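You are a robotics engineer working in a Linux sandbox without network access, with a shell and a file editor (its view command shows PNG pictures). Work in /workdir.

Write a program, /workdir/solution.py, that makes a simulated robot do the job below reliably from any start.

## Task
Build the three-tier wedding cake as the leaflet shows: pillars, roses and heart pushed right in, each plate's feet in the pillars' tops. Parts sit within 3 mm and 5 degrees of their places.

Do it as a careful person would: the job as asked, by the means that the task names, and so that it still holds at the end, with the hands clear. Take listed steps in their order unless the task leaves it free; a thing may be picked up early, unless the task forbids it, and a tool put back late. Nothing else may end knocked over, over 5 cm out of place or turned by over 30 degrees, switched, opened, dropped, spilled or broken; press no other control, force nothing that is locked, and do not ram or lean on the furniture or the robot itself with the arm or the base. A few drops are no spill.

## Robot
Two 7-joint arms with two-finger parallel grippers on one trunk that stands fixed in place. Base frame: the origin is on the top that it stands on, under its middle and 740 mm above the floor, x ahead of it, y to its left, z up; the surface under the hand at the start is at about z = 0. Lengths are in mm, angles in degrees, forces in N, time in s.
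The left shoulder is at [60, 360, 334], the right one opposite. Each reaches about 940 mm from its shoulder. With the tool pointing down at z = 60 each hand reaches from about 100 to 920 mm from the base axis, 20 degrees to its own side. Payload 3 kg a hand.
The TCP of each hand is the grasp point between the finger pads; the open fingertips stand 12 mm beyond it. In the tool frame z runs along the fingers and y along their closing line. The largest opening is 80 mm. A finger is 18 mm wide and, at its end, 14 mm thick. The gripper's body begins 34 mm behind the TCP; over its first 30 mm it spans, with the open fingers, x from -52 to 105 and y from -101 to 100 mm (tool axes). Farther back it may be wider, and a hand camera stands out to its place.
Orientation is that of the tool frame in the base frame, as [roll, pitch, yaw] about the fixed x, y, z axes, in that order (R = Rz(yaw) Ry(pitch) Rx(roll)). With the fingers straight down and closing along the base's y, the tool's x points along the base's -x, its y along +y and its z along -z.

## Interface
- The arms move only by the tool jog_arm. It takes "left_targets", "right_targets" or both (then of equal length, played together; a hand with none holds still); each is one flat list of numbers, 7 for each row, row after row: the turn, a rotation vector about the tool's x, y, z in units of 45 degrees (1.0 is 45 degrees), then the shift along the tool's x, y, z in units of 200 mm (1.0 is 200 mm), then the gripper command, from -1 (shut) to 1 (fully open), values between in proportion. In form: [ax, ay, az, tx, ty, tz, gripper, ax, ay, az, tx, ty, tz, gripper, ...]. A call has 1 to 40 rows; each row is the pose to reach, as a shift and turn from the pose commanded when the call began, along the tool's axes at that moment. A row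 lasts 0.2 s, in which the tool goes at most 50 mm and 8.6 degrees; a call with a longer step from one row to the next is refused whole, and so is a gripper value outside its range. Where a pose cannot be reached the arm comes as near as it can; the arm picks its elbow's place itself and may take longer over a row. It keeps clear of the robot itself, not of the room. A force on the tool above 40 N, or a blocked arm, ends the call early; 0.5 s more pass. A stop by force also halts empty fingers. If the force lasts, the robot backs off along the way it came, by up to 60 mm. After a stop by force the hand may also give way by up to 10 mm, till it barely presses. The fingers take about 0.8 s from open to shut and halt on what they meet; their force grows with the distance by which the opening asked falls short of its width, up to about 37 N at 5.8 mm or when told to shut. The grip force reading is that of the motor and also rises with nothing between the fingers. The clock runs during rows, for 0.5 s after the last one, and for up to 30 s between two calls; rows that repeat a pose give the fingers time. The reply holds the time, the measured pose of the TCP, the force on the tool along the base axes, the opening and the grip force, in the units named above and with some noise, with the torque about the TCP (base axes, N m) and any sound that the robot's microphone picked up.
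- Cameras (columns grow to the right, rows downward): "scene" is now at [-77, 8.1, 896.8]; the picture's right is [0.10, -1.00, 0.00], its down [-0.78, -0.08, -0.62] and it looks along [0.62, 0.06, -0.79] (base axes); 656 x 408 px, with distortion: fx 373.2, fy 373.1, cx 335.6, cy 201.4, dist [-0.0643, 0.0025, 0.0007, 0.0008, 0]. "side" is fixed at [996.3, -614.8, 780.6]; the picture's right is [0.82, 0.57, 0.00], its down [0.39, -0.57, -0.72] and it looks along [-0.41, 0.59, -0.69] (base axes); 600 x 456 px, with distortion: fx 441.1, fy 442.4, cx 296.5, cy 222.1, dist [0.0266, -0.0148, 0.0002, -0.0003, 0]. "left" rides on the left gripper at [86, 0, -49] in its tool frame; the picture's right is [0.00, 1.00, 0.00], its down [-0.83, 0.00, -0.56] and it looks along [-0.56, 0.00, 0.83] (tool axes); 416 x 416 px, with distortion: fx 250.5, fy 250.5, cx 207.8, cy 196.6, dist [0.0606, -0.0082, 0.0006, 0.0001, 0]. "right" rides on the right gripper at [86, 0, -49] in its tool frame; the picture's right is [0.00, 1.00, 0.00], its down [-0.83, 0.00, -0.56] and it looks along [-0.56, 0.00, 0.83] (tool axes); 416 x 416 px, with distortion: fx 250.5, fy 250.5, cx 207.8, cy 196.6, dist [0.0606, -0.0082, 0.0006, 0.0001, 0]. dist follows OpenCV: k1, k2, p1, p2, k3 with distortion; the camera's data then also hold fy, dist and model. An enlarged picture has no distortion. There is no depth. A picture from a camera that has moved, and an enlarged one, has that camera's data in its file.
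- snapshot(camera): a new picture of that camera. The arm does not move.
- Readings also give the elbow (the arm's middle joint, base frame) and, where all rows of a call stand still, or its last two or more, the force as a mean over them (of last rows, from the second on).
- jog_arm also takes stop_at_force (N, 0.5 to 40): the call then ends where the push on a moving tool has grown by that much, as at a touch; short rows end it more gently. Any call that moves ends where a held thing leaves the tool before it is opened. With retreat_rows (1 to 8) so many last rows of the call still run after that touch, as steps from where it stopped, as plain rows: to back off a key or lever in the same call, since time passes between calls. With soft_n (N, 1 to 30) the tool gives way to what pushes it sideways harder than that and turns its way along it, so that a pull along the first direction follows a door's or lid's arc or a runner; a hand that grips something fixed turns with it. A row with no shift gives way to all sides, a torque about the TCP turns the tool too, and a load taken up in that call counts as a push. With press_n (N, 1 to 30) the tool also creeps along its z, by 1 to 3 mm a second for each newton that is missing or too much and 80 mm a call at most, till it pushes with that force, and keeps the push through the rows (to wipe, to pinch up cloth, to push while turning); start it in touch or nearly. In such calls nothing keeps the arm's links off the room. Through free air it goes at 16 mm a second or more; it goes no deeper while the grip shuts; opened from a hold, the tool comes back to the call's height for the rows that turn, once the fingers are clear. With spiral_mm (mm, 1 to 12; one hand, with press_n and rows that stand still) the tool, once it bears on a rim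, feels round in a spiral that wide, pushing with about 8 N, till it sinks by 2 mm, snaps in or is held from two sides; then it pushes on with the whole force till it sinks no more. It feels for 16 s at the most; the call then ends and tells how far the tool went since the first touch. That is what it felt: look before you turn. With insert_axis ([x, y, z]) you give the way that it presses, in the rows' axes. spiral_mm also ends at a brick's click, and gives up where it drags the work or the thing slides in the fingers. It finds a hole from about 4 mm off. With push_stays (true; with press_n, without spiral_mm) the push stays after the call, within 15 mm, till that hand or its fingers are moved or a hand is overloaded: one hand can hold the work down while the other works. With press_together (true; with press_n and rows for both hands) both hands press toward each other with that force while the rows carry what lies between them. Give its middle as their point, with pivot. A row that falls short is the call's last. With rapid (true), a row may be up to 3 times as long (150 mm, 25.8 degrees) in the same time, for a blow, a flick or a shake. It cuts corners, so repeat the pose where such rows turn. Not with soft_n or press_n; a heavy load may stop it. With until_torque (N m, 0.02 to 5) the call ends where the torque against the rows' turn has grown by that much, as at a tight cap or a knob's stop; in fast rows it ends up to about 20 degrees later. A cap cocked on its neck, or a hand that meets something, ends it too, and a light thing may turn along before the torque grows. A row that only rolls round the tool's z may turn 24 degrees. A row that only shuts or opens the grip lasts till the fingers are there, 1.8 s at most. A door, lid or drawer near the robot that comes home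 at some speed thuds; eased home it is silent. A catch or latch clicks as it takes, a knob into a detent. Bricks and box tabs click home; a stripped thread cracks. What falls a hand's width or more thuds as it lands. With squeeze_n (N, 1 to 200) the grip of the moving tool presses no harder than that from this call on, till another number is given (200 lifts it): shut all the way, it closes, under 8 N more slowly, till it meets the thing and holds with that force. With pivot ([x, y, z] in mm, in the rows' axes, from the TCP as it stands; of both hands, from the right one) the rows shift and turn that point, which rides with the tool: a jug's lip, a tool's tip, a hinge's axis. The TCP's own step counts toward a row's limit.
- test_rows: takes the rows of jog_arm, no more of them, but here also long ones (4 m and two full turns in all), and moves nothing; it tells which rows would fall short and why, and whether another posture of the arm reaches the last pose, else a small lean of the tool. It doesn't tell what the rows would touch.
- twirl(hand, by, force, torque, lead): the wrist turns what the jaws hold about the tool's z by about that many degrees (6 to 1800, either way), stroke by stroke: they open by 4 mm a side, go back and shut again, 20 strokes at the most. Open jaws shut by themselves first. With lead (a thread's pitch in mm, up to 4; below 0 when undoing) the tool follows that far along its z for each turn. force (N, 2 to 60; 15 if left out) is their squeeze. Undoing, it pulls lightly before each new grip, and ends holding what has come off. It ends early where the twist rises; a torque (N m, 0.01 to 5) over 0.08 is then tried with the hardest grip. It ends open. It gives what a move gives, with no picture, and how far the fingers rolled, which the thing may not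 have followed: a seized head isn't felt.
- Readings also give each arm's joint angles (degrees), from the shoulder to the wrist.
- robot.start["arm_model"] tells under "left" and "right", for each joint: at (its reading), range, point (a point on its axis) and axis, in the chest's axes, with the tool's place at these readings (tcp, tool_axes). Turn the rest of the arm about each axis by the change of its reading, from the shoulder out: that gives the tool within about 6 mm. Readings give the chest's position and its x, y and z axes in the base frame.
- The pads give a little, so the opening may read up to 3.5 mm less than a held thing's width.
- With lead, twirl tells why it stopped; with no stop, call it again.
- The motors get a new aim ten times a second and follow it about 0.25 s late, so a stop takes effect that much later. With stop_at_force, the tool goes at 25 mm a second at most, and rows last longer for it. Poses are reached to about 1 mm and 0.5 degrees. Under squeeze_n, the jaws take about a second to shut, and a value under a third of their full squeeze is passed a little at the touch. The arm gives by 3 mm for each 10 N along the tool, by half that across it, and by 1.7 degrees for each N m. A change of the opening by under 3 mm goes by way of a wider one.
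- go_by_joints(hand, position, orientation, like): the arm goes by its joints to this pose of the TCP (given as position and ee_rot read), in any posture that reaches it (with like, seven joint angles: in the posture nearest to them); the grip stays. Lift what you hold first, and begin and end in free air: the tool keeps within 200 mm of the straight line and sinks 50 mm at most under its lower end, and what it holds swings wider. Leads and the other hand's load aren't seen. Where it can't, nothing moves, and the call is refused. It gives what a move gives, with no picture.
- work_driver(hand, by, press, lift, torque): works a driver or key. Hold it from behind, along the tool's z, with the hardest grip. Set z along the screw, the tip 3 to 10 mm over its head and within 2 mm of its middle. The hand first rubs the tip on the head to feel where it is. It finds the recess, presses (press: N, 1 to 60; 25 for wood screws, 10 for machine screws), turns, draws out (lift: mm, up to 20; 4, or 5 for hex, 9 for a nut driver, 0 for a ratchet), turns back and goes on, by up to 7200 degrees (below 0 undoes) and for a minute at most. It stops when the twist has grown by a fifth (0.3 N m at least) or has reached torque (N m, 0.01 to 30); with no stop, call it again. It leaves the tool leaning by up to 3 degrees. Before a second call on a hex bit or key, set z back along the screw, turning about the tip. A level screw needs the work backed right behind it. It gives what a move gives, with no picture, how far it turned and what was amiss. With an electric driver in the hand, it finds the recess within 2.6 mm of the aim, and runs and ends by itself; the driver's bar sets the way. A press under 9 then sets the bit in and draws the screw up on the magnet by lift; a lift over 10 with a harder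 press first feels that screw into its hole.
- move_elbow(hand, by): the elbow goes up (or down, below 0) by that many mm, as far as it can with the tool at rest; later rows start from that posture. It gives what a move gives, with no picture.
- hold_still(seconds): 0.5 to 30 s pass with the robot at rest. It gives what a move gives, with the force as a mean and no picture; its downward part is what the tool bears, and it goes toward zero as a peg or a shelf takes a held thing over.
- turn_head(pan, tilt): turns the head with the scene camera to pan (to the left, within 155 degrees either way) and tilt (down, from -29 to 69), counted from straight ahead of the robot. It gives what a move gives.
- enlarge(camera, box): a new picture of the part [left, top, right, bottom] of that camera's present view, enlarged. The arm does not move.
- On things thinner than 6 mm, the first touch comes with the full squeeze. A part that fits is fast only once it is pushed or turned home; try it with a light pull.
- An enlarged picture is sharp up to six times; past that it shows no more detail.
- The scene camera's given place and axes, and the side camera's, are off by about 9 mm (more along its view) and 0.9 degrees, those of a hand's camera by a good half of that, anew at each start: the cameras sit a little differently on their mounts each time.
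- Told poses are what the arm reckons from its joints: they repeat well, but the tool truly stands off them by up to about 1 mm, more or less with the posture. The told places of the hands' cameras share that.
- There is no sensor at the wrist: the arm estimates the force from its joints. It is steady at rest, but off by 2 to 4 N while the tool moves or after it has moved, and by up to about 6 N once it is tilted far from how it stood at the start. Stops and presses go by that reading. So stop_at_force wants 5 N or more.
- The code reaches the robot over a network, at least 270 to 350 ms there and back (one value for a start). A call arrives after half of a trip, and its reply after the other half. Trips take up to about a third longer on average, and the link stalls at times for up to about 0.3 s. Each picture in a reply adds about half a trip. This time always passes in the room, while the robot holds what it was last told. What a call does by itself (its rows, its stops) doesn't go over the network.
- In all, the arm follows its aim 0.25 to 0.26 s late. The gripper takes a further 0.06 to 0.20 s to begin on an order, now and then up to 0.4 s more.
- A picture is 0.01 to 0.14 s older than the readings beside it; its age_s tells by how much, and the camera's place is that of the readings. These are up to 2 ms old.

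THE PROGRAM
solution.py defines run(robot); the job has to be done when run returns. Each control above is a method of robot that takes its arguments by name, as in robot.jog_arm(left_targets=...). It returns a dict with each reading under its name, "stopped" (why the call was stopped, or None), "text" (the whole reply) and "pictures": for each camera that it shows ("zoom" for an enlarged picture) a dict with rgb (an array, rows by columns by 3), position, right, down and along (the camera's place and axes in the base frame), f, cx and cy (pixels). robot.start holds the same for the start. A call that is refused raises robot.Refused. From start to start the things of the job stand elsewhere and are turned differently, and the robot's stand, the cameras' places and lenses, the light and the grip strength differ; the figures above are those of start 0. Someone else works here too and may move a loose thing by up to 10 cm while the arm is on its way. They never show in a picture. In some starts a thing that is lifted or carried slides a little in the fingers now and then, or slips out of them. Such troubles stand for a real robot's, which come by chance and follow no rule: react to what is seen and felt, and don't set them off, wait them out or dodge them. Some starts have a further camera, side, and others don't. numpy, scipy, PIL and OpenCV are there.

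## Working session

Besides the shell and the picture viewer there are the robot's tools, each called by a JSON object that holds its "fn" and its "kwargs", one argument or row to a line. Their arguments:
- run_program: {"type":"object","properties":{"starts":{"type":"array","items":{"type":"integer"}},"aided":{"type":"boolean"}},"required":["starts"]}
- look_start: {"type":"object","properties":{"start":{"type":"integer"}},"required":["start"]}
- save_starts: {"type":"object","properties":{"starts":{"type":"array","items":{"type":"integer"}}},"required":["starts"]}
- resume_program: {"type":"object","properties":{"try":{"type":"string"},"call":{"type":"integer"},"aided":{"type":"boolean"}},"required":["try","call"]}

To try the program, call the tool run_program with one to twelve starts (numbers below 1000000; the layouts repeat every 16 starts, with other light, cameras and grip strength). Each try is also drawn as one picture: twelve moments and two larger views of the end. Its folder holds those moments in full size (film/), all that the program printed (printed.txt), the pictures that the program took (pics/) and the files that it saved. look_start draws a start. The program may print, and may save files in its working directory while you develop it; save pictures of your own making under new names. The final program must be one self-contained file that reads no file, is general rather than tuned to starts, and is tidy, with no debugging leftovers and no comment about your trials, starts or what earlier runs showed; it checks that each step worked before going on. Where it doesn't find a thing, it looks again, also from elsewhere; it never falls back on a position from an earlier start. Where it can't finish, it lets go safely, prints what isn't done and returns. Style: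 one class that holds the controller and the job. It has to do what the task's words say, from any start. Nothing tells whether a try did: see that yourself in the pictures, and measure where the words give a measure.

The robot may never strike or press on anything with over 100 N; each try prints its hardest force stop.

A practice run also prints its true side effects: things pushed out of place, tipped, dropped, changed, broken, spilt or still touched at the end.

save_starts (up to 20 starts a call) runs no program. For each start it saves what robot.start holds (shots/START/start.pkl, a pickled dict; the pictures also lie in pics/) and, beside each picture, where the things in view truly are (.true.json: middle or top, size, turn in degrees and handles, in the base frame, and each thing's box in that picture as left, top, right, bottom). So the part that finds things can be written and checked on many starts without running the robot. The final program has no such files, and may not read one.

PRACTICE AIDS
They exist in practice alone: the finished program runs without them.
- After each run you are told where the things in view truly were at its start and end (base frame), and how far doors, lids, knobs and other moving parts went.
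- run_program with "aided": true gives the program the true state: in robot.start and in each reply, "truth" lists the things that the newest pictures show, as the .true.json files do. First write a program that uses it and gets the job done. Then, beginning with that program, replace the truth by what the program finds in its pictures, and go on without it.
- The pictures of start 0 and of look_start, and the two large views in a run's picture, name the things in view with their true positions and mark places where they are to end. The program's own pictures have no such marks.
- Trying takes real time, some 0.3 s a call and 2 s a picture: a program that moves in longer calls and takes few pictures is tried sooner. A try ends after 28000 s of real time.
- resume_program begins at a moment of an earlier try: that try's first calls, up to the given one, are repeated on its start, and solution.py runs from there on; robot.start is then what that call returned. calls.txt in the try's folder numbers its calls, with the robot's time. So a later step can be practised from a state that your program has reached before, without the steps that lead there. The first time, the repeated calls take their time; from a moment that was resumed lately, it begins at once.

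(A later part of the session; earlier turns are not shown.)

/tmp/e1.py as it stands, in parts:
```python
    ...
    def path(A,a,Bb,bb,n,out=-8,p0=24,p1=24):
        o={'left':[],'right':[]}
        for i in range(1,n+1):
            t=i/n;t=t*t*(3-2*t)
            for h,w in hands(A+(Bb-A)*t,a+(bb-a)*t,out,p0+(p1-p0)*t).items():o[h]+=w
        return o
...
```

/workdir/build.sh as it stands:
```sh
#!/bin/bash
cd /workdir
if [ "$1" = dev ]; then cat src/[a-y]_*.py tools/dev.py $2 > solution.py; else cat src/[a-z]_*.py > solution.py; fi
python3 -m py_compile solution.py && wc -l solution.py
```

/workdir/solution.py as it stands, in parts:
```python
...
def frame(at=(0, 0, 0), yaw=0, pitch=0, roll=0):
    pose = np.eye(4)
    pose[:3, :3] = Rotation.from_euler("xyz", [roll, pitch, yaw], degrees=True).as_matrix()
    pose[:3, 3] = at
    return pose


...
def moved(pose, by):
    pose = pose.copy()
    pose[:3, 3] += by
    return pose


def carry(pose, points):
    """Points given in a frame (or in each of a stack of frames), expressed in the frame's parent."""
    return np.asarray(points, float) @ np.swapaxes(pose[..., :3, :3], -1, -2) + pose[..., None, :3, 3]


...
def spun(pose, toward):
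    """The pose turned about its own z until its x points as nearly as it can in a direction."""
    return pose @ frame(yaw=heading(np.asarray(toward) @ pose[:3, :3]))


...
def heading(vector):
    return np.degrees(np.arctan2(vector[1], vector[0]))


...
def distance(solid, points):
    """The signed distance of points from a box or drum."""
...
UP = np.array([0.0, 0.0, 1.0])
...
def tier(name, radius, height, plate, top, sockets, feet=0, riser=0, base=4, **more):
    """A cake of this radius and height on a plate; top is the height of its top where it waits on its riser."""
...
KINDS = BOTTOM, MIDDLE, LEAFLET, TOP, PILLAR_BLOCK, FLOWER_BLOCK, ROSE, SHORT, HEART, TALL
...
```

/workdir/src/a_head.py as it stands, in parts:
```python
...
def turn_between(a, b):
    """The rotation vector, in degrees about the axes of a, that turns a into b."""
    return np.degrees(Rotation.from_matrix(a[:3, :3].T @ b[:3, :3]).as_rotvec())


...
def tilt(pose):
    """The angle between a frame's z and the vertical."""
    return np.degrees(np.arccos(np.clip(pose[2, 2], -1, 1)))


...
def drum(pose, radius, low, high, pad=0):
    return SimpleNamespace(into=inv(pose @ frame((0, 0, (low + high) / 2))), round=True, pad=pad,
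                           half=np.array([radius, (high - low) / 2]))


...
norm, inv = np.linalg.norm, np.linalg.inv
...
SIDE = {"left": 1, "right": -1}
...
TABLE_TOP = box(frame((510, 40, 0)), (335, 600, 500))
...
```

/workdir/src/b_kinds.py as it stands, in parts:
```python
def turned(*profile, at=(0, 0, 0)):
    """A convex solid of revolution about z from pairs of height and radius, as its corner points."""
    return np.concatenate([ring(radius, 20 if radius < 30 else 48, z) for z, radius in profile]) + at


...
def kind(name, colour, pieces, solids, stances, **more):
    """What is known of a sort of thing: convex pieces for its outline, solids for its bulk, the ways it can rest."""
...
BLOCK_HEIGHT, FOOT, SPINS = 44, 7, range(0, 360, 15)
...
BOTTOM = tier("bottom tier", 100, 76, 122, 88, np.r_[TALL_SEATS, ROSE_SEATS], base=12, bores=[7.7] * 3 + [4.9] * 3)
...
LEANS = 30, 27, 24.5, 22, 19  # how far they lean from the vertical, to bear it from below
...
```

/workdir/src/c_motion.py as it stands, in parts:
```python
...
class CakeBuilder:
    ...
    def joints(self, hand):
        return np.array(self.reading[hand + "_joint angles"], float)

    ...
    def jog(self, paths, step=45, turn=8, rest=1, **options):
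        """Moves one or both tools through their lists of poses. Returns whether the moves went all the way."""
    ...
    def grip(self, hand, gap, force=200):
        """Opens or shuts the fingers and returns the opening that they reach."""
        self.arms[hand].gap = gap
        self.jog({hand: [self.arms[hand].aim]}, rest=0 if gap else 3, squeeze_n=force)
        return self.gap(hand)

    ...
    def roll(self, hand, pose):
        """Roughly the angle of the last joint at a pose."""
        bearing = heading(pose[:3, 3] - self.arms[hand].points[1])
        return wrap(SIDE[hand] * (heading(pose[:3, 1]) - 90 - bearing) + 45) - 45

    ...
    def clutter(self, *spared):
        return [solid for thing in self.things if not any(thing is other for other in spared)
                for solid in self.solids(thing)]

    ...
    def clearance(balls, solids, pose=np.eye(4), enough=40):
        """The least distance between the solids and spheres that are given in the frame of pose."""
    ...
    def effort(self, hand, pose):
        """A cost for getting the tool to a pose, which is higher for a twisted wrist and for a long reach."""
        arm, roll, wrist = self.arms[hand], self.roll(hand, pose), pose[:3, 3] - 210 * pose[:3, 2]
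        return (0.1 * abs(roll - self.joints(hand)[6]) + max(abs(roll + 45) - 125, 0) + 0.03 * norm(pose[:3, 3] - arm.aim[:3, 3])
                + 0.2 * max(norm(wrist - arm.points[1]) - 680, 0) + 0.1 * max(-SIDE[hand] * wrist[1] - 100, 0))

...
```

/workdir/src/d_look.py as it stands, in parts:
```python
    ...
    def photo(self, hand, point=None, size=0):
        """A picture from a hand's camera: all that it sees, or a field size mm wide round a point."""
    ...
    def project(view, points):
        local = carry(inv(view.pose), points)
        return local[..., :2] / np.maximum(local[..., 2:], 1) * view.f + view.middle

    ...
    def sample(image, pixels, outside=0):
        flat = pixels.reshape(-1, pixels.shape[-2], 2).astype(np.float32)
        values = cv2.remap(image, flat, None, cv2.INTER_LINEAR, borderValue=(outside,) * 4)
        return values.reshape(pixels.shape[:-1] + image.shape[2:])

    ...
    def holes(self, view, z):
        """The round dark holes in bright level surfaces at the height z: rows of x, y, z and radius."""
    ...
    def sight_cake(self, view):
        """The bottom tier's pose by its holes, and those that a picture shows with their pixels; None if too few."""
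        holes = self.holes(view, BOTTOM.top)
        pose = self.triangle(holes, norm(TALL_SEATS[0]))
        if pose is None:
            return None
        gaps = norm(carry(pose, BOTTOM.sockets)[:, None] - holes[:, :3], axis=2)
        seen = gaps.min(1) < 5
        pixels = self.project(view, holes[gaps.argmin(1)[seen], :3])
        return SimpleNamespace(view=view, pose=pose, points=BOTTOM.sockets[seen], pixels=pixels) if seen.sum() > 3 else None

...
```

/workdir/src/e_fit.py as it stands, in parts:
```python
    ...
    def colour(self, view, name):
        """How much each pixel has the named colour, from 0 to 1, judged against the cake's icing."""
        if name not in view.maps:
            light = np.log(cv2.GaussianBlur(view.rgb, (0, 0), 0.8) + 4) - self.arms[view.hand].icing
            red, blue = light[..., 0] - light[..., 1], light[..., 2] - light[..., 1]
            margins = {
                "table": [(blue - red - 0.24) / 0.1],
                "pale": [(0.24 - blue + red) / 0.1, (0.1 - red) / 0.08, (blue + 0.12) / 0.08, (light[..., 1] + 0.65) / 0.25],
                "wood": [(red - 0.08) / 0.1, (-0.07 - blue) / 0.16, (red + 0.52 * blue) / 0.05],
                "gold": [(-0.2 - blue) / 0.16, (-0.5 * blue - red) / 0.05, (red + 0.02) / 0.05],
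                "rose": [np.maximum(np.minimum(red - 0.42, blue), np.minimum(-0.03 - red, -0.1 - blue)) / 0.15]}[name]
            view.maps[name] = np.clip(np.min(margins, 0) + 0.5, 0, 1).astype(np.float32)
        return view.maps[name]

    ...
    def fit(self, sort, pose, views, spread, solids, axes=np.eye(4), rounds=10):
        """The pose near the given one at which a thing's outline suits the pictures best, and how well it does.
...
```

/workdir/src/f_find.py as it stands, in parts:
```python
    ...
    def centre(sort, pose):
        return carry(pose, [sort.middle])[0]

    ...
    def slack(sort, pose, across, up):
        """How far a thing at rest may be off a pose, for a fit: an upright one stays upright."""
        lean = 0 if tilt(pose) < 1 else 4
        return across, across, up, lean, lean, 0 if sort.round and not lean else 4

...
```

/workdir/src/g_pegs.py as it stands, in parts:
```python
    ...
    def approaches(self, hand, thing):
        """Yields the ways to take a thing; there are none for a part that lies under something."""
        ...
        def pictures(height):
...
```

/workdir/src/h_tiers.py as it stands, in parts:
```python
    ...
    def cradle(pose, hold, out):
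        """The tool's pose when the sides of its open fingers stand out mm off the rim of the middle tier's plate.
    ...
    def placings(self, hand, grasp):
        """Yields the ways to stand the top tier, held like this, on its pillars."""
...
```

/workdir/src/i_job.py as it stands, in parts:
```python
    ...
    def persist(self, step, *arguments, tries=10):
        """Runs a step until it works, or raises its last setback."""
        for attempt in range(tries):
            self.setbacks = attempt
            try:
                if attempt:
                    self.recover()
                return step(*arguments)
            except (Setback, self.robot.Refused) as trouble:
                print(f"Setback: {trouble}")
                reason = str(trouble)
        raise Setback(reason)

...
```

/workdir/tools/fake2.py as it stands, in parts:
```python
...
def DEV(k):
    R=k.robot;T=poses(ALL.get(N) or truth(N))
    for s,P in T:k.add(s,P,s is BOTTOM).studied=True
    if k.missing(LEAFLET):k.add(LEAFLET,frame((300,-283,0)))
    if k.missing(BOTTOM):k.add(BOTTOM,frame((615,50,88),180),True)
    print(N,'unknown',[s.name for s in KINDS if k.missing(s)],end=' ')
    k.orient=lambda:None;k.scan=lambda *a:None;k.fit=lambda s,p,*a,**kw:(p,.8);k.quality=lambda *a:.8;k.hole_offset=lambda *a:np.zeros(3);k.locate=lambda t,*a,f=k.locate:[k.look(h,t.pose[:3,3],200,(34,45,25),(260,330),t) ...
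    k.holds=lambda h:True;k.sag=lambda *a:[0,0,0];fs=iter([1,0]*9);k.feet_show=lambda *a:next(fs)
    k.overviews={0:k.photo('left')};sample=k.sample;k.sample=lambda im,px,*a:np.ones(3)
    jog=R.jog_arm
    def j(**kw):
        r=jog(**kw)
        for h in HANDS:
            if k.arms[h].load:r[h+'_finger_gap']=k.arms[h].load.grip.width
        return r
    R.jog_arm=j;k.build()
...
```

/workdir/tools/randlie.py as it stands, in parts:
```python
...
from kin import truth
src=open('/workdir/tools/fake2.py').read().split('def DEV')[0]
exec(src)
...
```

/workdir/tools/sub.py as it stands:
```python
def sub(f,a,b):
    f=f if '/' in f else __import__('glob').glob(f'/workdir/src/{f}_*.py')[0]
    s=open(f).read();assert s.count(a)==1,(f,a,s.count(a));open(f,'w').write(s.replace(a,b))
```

```bash
cd /workdir && export PYTHONPATH=$PYTHONPATH:tools && python3 - <<'E'
from sub import sub
sub('e','''        for level, stance in product(levels, sort.stances if len(pixels) else []):
            middle, neck = carry(moved(stance, level * UP), [sort.middle, (sort.peg + 3) * UP])
''','''        for level, stance in product(levels, sort.stances if len(pixels) else []):
            if level and not grounded(sort, stance):
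                continue
            middle, neck = carry(moved(stance, level * UP), [sort.middle, (sort.peg + 3) * UP])
''')
sub('e','''                spots = spots[np.min([distance(solid, spots * (1, 1, 0) + (0, 0, level - 2)) for solid in solids], 0) < 0]
''','''                under, over = (np.min([distance(solid, spots * (1, 1, 0) + z * UP) for solid in solids], 0)
                               for z in (level - 2, level + 2))
                spots = spots[(under < 0) & (over > 0)]
''')
sub('b','''def grips_across(''','''def grounded(sort, stance):
    """Whether a thing touches the level that it is on in this stance, and is not borne by a block or riser."""
    return carry(stance, sort.bulk[:, :3])[:, 2].min() < 3


def grips_across(''')
sub('g',"if carry(stance, sort.bulk[:, :3])[:, 2].min() < 3]","if grounded(sort, stance)]")
sub('h','''        """Where a tier belongs: on the pillars of the tier below, turned between that and the bottom tier."""''','''        """Where a tier belongs: on the pillars of the tier below, with half of that one's offset taken out."""''')
sub('h','''        return moved(spun(below, (below + bottom)[:3, 0]), (post.height - post.peg + sort.height) * UP)''','''        height = below[2, 3] + post.height - post.peg + sort.height
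        return frame((*(below + bottom)[:2, 3] / 2, height), heading((below + bottom)[:3, 0]))''')
E
python3 -c "
from lg import *
for s in KINDS:print(s.name,[(round(carry(p,s.bulk[:,:3])[:,2].min(),1)) for p in (s.stances[0],s.stances[len(s.stances)//3],s.stances[-1])])"
./build.sh; python3 -m pyflakes solution.py 2>&1 | head; awk 'length>120{print FILENAME":"FNR": "$0}' src/*.py; for f in $(grep -ho 'def [a-z_]*' src/*.py | cut -c5- | sort -u); do c=$(grep -o "\b$f\b" solution.py | wc -l); [ $c -lt 2 ] && echo unused $f; done
```

```text
bottom tier [np.float64(0.0), np.float64(0.0), np.float64(0.0)]
middle tier [np.float64(29.0), np.float64(29.0), np.float64(0.0)]
leaflet [np.float64(-0.6), np.float64(-0.6), np.float64(-0.6)]
top tier [np.float64(29.0), np.float64(29.0), np.float64(0.0)]
pillar block [np.float64(0.0), np.float64(0.0), np.float64(0.0)]
flower block [np.float64(0.0), np.float64(0.0), np.float64(0.0)]
rose [np.float64(22.0), np.float64(0.7), np.float64(0.7)]
short pillar [np.float64(16.0), np.float64(0.6), np.float64(0.6)]
heart [np.float64(22.0), np.float64(0.0), np.float64(0.1)]
tall pillar [np.float64(8.0), np.float64(0.4), np.float64(0.4)]
1704 solution.py
python3.13: No module named pyflakes
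src/b_kinds.py:20:     return SimpleNamespace(**{"faces": [], "grips": [], "count": 1, "sure": 0.3, "round": False, "peg": 0, **more}, name=name,
src/b_kinds.py:43:     solids = [drum(np.eye(4), np.hypot(*piece[:, :2].T).max(), piece[:, 2].min(), piece[:, 2].max()) for piece in pieces]
src/b_kinds.py:44:     stances = [frame((0, 0, z), yaw) for z in (BLOCK_HEIGHT - peg, 0) for yaw in range(0, 1 if more["round"] else 180, 12)]
src/b_kinds.py:65:     pieces = [turned((-height, radius), (-4.5, radius), (0, radius - 3)), turned((-height - base, plate), (-height, plate))]
src/c_motion.py:35:             camera=camera, mount=inv(told) @ lens, skew=np.eye(4), focus=1.0, icing=np.log([210, 200, 180]), bias=np.zeros(3),
src/c_motion.py:66:                     targets += [*turn_between(arm.aim, pose) / 45, *(inv(arm.aim) @ pose)[:3, 3] / 200, arm.gap / 40 - 1]
src/c_motion.py:245:         return (0.1 * abs(roll - self.joints(hand)[6]) + max(abs(roll + 45) - 125, 0) + 0.03 * norm(pose[:3, 3] - arm.aim[:3, 3])
src/d_look.py:121:         return SimpleNamespace(view=view, pose=pose, points=BOTTOM.sockets[seen], pixels=pixels) if seen.sum() > 3 else None
src/e_fit.py:11:                 "pale": [(0.24 - blue + red) / 0.1, (0.1 - red) / 0.08, (blue + 0.12) / 0.08, (light[..., 1] + 0.65) / 0.25],
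src/f_find.py:94:                 pose, mark = self.fit(thing.kind, thing.pose, views, self.slack(thing.kind, thing.pose, 2, 0), self.clutter(thing))
src/g_pegs.py:97:         leans = [frame()] + [frame((0, 0, 0), yaw, lean) @ frame(yaw=-yaw) for lean in (9, 22) for yaw in range(0, 360, 45)]
src/g_pegs.py:135:         """Lays an awkward part out in the open, or drags it toward where it can be gripped. Returns whether it could."""
src/g_pegs.py:144:             rooms = [self.clearance(part.kind.bulk, solids, moved(start, way * share)) for share in (0, 0.15, 0.4, 0.7, 1)]
src/g_pegs.py:145:             if min(rooms) > min(rooms[0], 0) - 2 and distance(TABLE_TOP, [self.centre(part.kind, start) + way])[0] < -45:
src/g_pegs.py:179:             options.append(SimpleNamespace(path=path, seat=seat, cost=self.effort(hand, home) + 30 * rank * (tilt(home) > 160)))
src/g_pegs.py:263:             views = [self.photo(eye, hole + (height + sort.length) * 0.4 * UP, sort.length + height + 50) for eye in eyes]
src/g_pegs.py:298:         views = pictures(-sort.peg)[0] if tier.kind is BOTTOM else [self.photo(eye, hole, 2 * sort.length) for eye in eyes]
src/h_tiers.py:97:                     hold.cost = (LEANS[0] - lean) ** 2 + spin / 5 + max(abs(self.roll(hand, hold.path[1]) + 45) - 110, 0)
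src/h_tiers.py:105:                 ways = [[option.way[int(n)] for n in np.linspace(0, len(option.way) - 1, 10)] for option in (left, right)]
src/h_tiers.py:140:             return self.jog({hand: [self.cradle(pose, hold, out) for pose in poses] for hand, hold in pair.items()}, **options)
src/h_tiers.py:199:         old, new = (np.log(self.sample(view.rgb, self.project(view, carry(pose, points))) + 25) for view in (before, after))
src/h_tiers.py:216:                            for option in self.approaches(hand, tier) if any(self.placings(hand, inv(option.grip.tool)))), None)
unused __init__
unused run
```

```bash
cd /workdir && export PYTHONPATH=$PYTHONPATH:tools && python3 - <<'E'
from sub import sub
sub('b','''    return SimpleNamespace(**{"faces": [], "grips": [], "count": 1, "sure": 0.3, "round": False, "peg": 0, **more}, name=name,
                           colour=colour, pieces=pieces, solids=solids, stances=stances, core=core, width=width,
                           length=length, middle=core.mean(0), bulk=np.c_[bulk, np.ones(len(bulk))])''',
'''    more = {"faces": [], "grips": [], "count": 1, "sure": 0.3, "round": False, "peg": 0, **more}
    return SimpleNamespace(name=name, colour=colour, pieces=pieces, solids=solids, stances=stances, core=core,
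                           width=width, length=length, middle=core.mean(0), bulk=np.c_[bulk, np.ones(len(bulk))], **more)''')
sub('b',"width=width, length=length, middle=core.mean(0), bulk=np.c_[bulk, np.ones(len(bulk))], **more)","width=width, length=length, middle=core.mean(0), bulk=np.c_[bulk, np.ones(len(bulk))],\n                           **more)")
sub('b','''    solids = [drum(np.eye(4), np.hypot(*piece[:, :2].T).max(), piece[:, 2].min(), piece[:, 2].max()) for piece in pieces]
    stances = [frame((0, 0, z), yaw) for z in (BLOCK_HEIGHT - peg, 0) for yaw in range(0, 1 if more["round"] else 180, 12)]''',
'''    solids = [drum(np.eye(4), np.hypot(x, y).max(), z.min(), z.max()) for x, y, z in map(np.transpose, pieces)]
    yaws = [0] if more["round"] else range(0, 180, 12)
    stances = [frame((0, 0, z), yaw) for z in (BLOCK_HEIGHT - peg, 0) for yaw in yaws]''')
sub('b',"(0, radius - 3)), turned((-height - base, plate)","(0, radius - 3)),\n              turned((-height - base, plate)")
sub('c',"icing=np.log([210, 200, 180]), bias=np.zeros(3),\n            aim=told,","icing=None, bias=np.zeros(3),\n            aim=told,")
sub('c','''                    targets += [*turn_between(arm.aim, pose) / 45, *(inv(arm.aim) @ pose)[:3, 3] / 200, arm.gap / 40 - 1]''',
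'''                    shift = (inv(arm.aim) @ pose)[:3, 3]
                    targets += [*turn_between(arm.aim, pose) / 45, *shift / 200, arm.gap / 40 - 1]''')
sub('c','''        return (0.1 * abs(roll - self.joints(hand)[6]) + max(abs(roll + 45) - 125, 0) + 0.03 * norm(pose[:3, 3] - arm.aim[:3, 3])
                + 0.2 * max(norm(wrist - arm.points[1]) - 680, 0) + 0.1 * max(-SIDE[hand] * wrist[1] - 100, 0))''',
'''        travel = 0.1 * abs(roll - self.joints(hand)[6]) + 0.03 * norm(pose[:3, 3] - arm.aim[:3, 3])
        stretch = 0.2 * max(norm(wrist - arm.points[1]) - 680, 0) + 0.1 * max(-SIDE[hand] * wrist[1] - 100, 0)
        return travel + stretch + max(abs(roll + 45) - 125, 0)''')
sub('d','''        pixels = self.project(view, holes[gaps.argmin(1)[seen], :3])
        return SimpleNamespace(view=view, pose=pose, points=BOTTOM.sockets[seen], pixels=pixels) if seen.sum() > 3 else None''',
'''        if seen.sum() < 4:
            return None
        pixels = self.project(view, holes[gaps.argmin(1)[seen], :3])
        return SimpleNamespace(view=view, pose=pose, points=BOTTOM.sockets[seen], pixels=pixels)''')
sub('e','''            red, blue = light[..., 0] - light[..., 1], light[..., 2] - light[..., 1]
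''','''            bright = light[..., 1]
            red, blue = light[..., 0] - bright, light[..., 2] - bright
''')
sub('e',"(light[..., 1] + 0.65)","(bright + 0.65)")
sub('f','''                pose, mark = self.fit(thing.kind, thing.pose, views, self.slack(thing.kind, thing.pose, 2, 0), self.clutter(thing))''',
'''                spread = self.slack(thing.kind, thing.pose, 2, 0)
                pose, mark = self.fit(thing.kind, thing.pose, views, spread, self.clutter(thing))''')
sub('g','''        leans = [frame()] + [frame((0, 0, 0), yaw, lean) @ frame(yaw=-yaw) for lean in (9, 22) for yaw in range(0, 360, 45)]''',
'''        leans = [frame()]
        leans += [frame((0, 0, 0), yaw, lean) @ frame(yaw=-yaw) for lean in (9, 22) for yaw in range(0, 360, 45)]''')
sub('g','Lays an awkward part out in the open, or drags it toward where it can be gripped. Returns whether it could.','Lays an awkward part out in the open, or drags it to where it can be gripped. Returns whether it could.')
sub('g','''            rooms = [self.clearance(part.kind.bulk, solids, moved(start, way * share)) for share in (0, 0.15, 0.4, 0.7, 1)]
            if min(rooms) > min(rooms[0], 0) - 2 and distance(TABLE_TOP, [self.centre(part.kind, start) + way])[0] < -45:''',
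'''            rooms = [self.clearance(part.kind.bulk, solids, moved(start, way * share))
                     for share in (0, 0.15, 0.4, 0.7, 1)]
            on_table = distance(TABLE_TOP, [self.centre(part.kind, start) + way])[0] < -45
            if on_table and min(rooms) > min(rooms[0], 0) - 2:''')
sub('g','''            options.append(SimpleNamespace(path=path, seat=seat, cost=self.effort(hand, home) + 30 * rank * (tilt(home) > 160)))''',
'''            cost = self.effort(hand, home) + 30 * rank * (tilt(home) > 160)
            options.append(SimpleNamespace(path=path, seat=seat, cost=cost))''')
sub('g','''            views = [self.photo(eye, hole + (height + sort.length) * 0.4 * UP, sort.length + height + 50) for eye in eyes]''',
'''            span = height + sort.length
            views = [self.photo(eye, hole + 0.4 * span * UP, span + 50) for eye in eyes]''')
sub('g','''        views = pictures(-sort.peg)[0] if tier.kind is BOTTOM else [self.photo(eye, hole, 2 * sort.length) for eye in eyes]
''','''        if tier.kind is BOTTOM:
            views = pictures(-sort.peg)[0]
        else:
            views = [self.photo(eye, hole, 2 * sort.length) for eye in eyes]
''')
sub('h','''                    hold.cost = (LEANS[0] - lean) ** 2 + spin / 5 + max(abs(self.roll(hand, hold.path[1]) + 45) - 110, 0)''',
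'''                    strain = max(abs(self.roll(hand, hold.path[1]) + 45) - 110, 0)
                    hold.cost = (LEANS[0] - lean) ** 2 + spin / 5 + strain''')
sub('h',"ways = [[option.way[int(n)] for n in np.linspace(0, len(option.way) - 1, 10)] for option in (left, right)]","ways = [[hold.way[int(n)] for n in np.linspace(0, len(hold.way) - 1, 10)] for hold in (left, right)]")
sub('h','''            return self.jog({hand: [self.cradle(pose, hold, out) for pose in poses] for hand, hold in pair.items()}, **options)''',
'''            paths = {hand: [self.cradle(pose, hold, out) for pose in poses] for hand, hold in pair.items()}
            return self.jog(paths, **options)''')
sub('h','''        old, new = (np.log(self.sample(view.rgb, self.project(view, carry(pose, points))) + 25) for view in (before, after))
        return np.abs(new - old).mean()''','''        old, new = (self.sample(view.rgb, self.project(view, carry(pose, points))) + 25 for view in (before, after))
        return np.abs(np.log(new / old)).mean()''')
sub('h','''                           for option in self.approaches(hand, tier) if any(self.placings(hand, inv(option.grip.tool)))), None)''',
'''                           for option in self.approaches(hand, tier)
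                           if any(self.placings(hand, inv(option.grip.tool)))), None)''')
sub('i',"except (Setback, self.robot.Refused) as trouble:","except (Setback, self.robot.Refused, ValueError, cv2.error) as trouble:")
sub('tools/fake2.py',"    k.orient=lambda:None;","    for a in k.arms.values():a.icing=np.log([210,200,180])\n    k.orient=lambda:None;")
E
./build.sh dev; awk 'length>120{print FILENAME":"FNR": "$0}' src/*.py; python3 tools/fake2.py 14 | cut -c1-200
```

```text
1796 solution.py
14 unknown ['flower block'] The cake is built.
  sim 575 s, real 36 s, calls 207
```

```bash
cd /workdir && cat build.sh && wc -l src/*.py solution.py
```

```text
#!/bin/bash
cd /workdir
if [ "$1" = dev ]; then cat src/[a-y]_*.py tools/dev.py $2 > solution.py; else cat src/[a-z]_*.py > solution.py; fi
python3 -m py_compile solution.py && wc -l solution.py
   139 src/a_head.py
   118 src/b_kinds.py
   326 src/c_motion.py
   159 src/d_look.py
   178 src/e_fit.py
   174 src/f_find.py
   318 src/g_pegs.py
   249 src/h_tiers.py
    59 src/i_job.py
     4 src/z_run.py
  1796 solution.py
  3520 total
```

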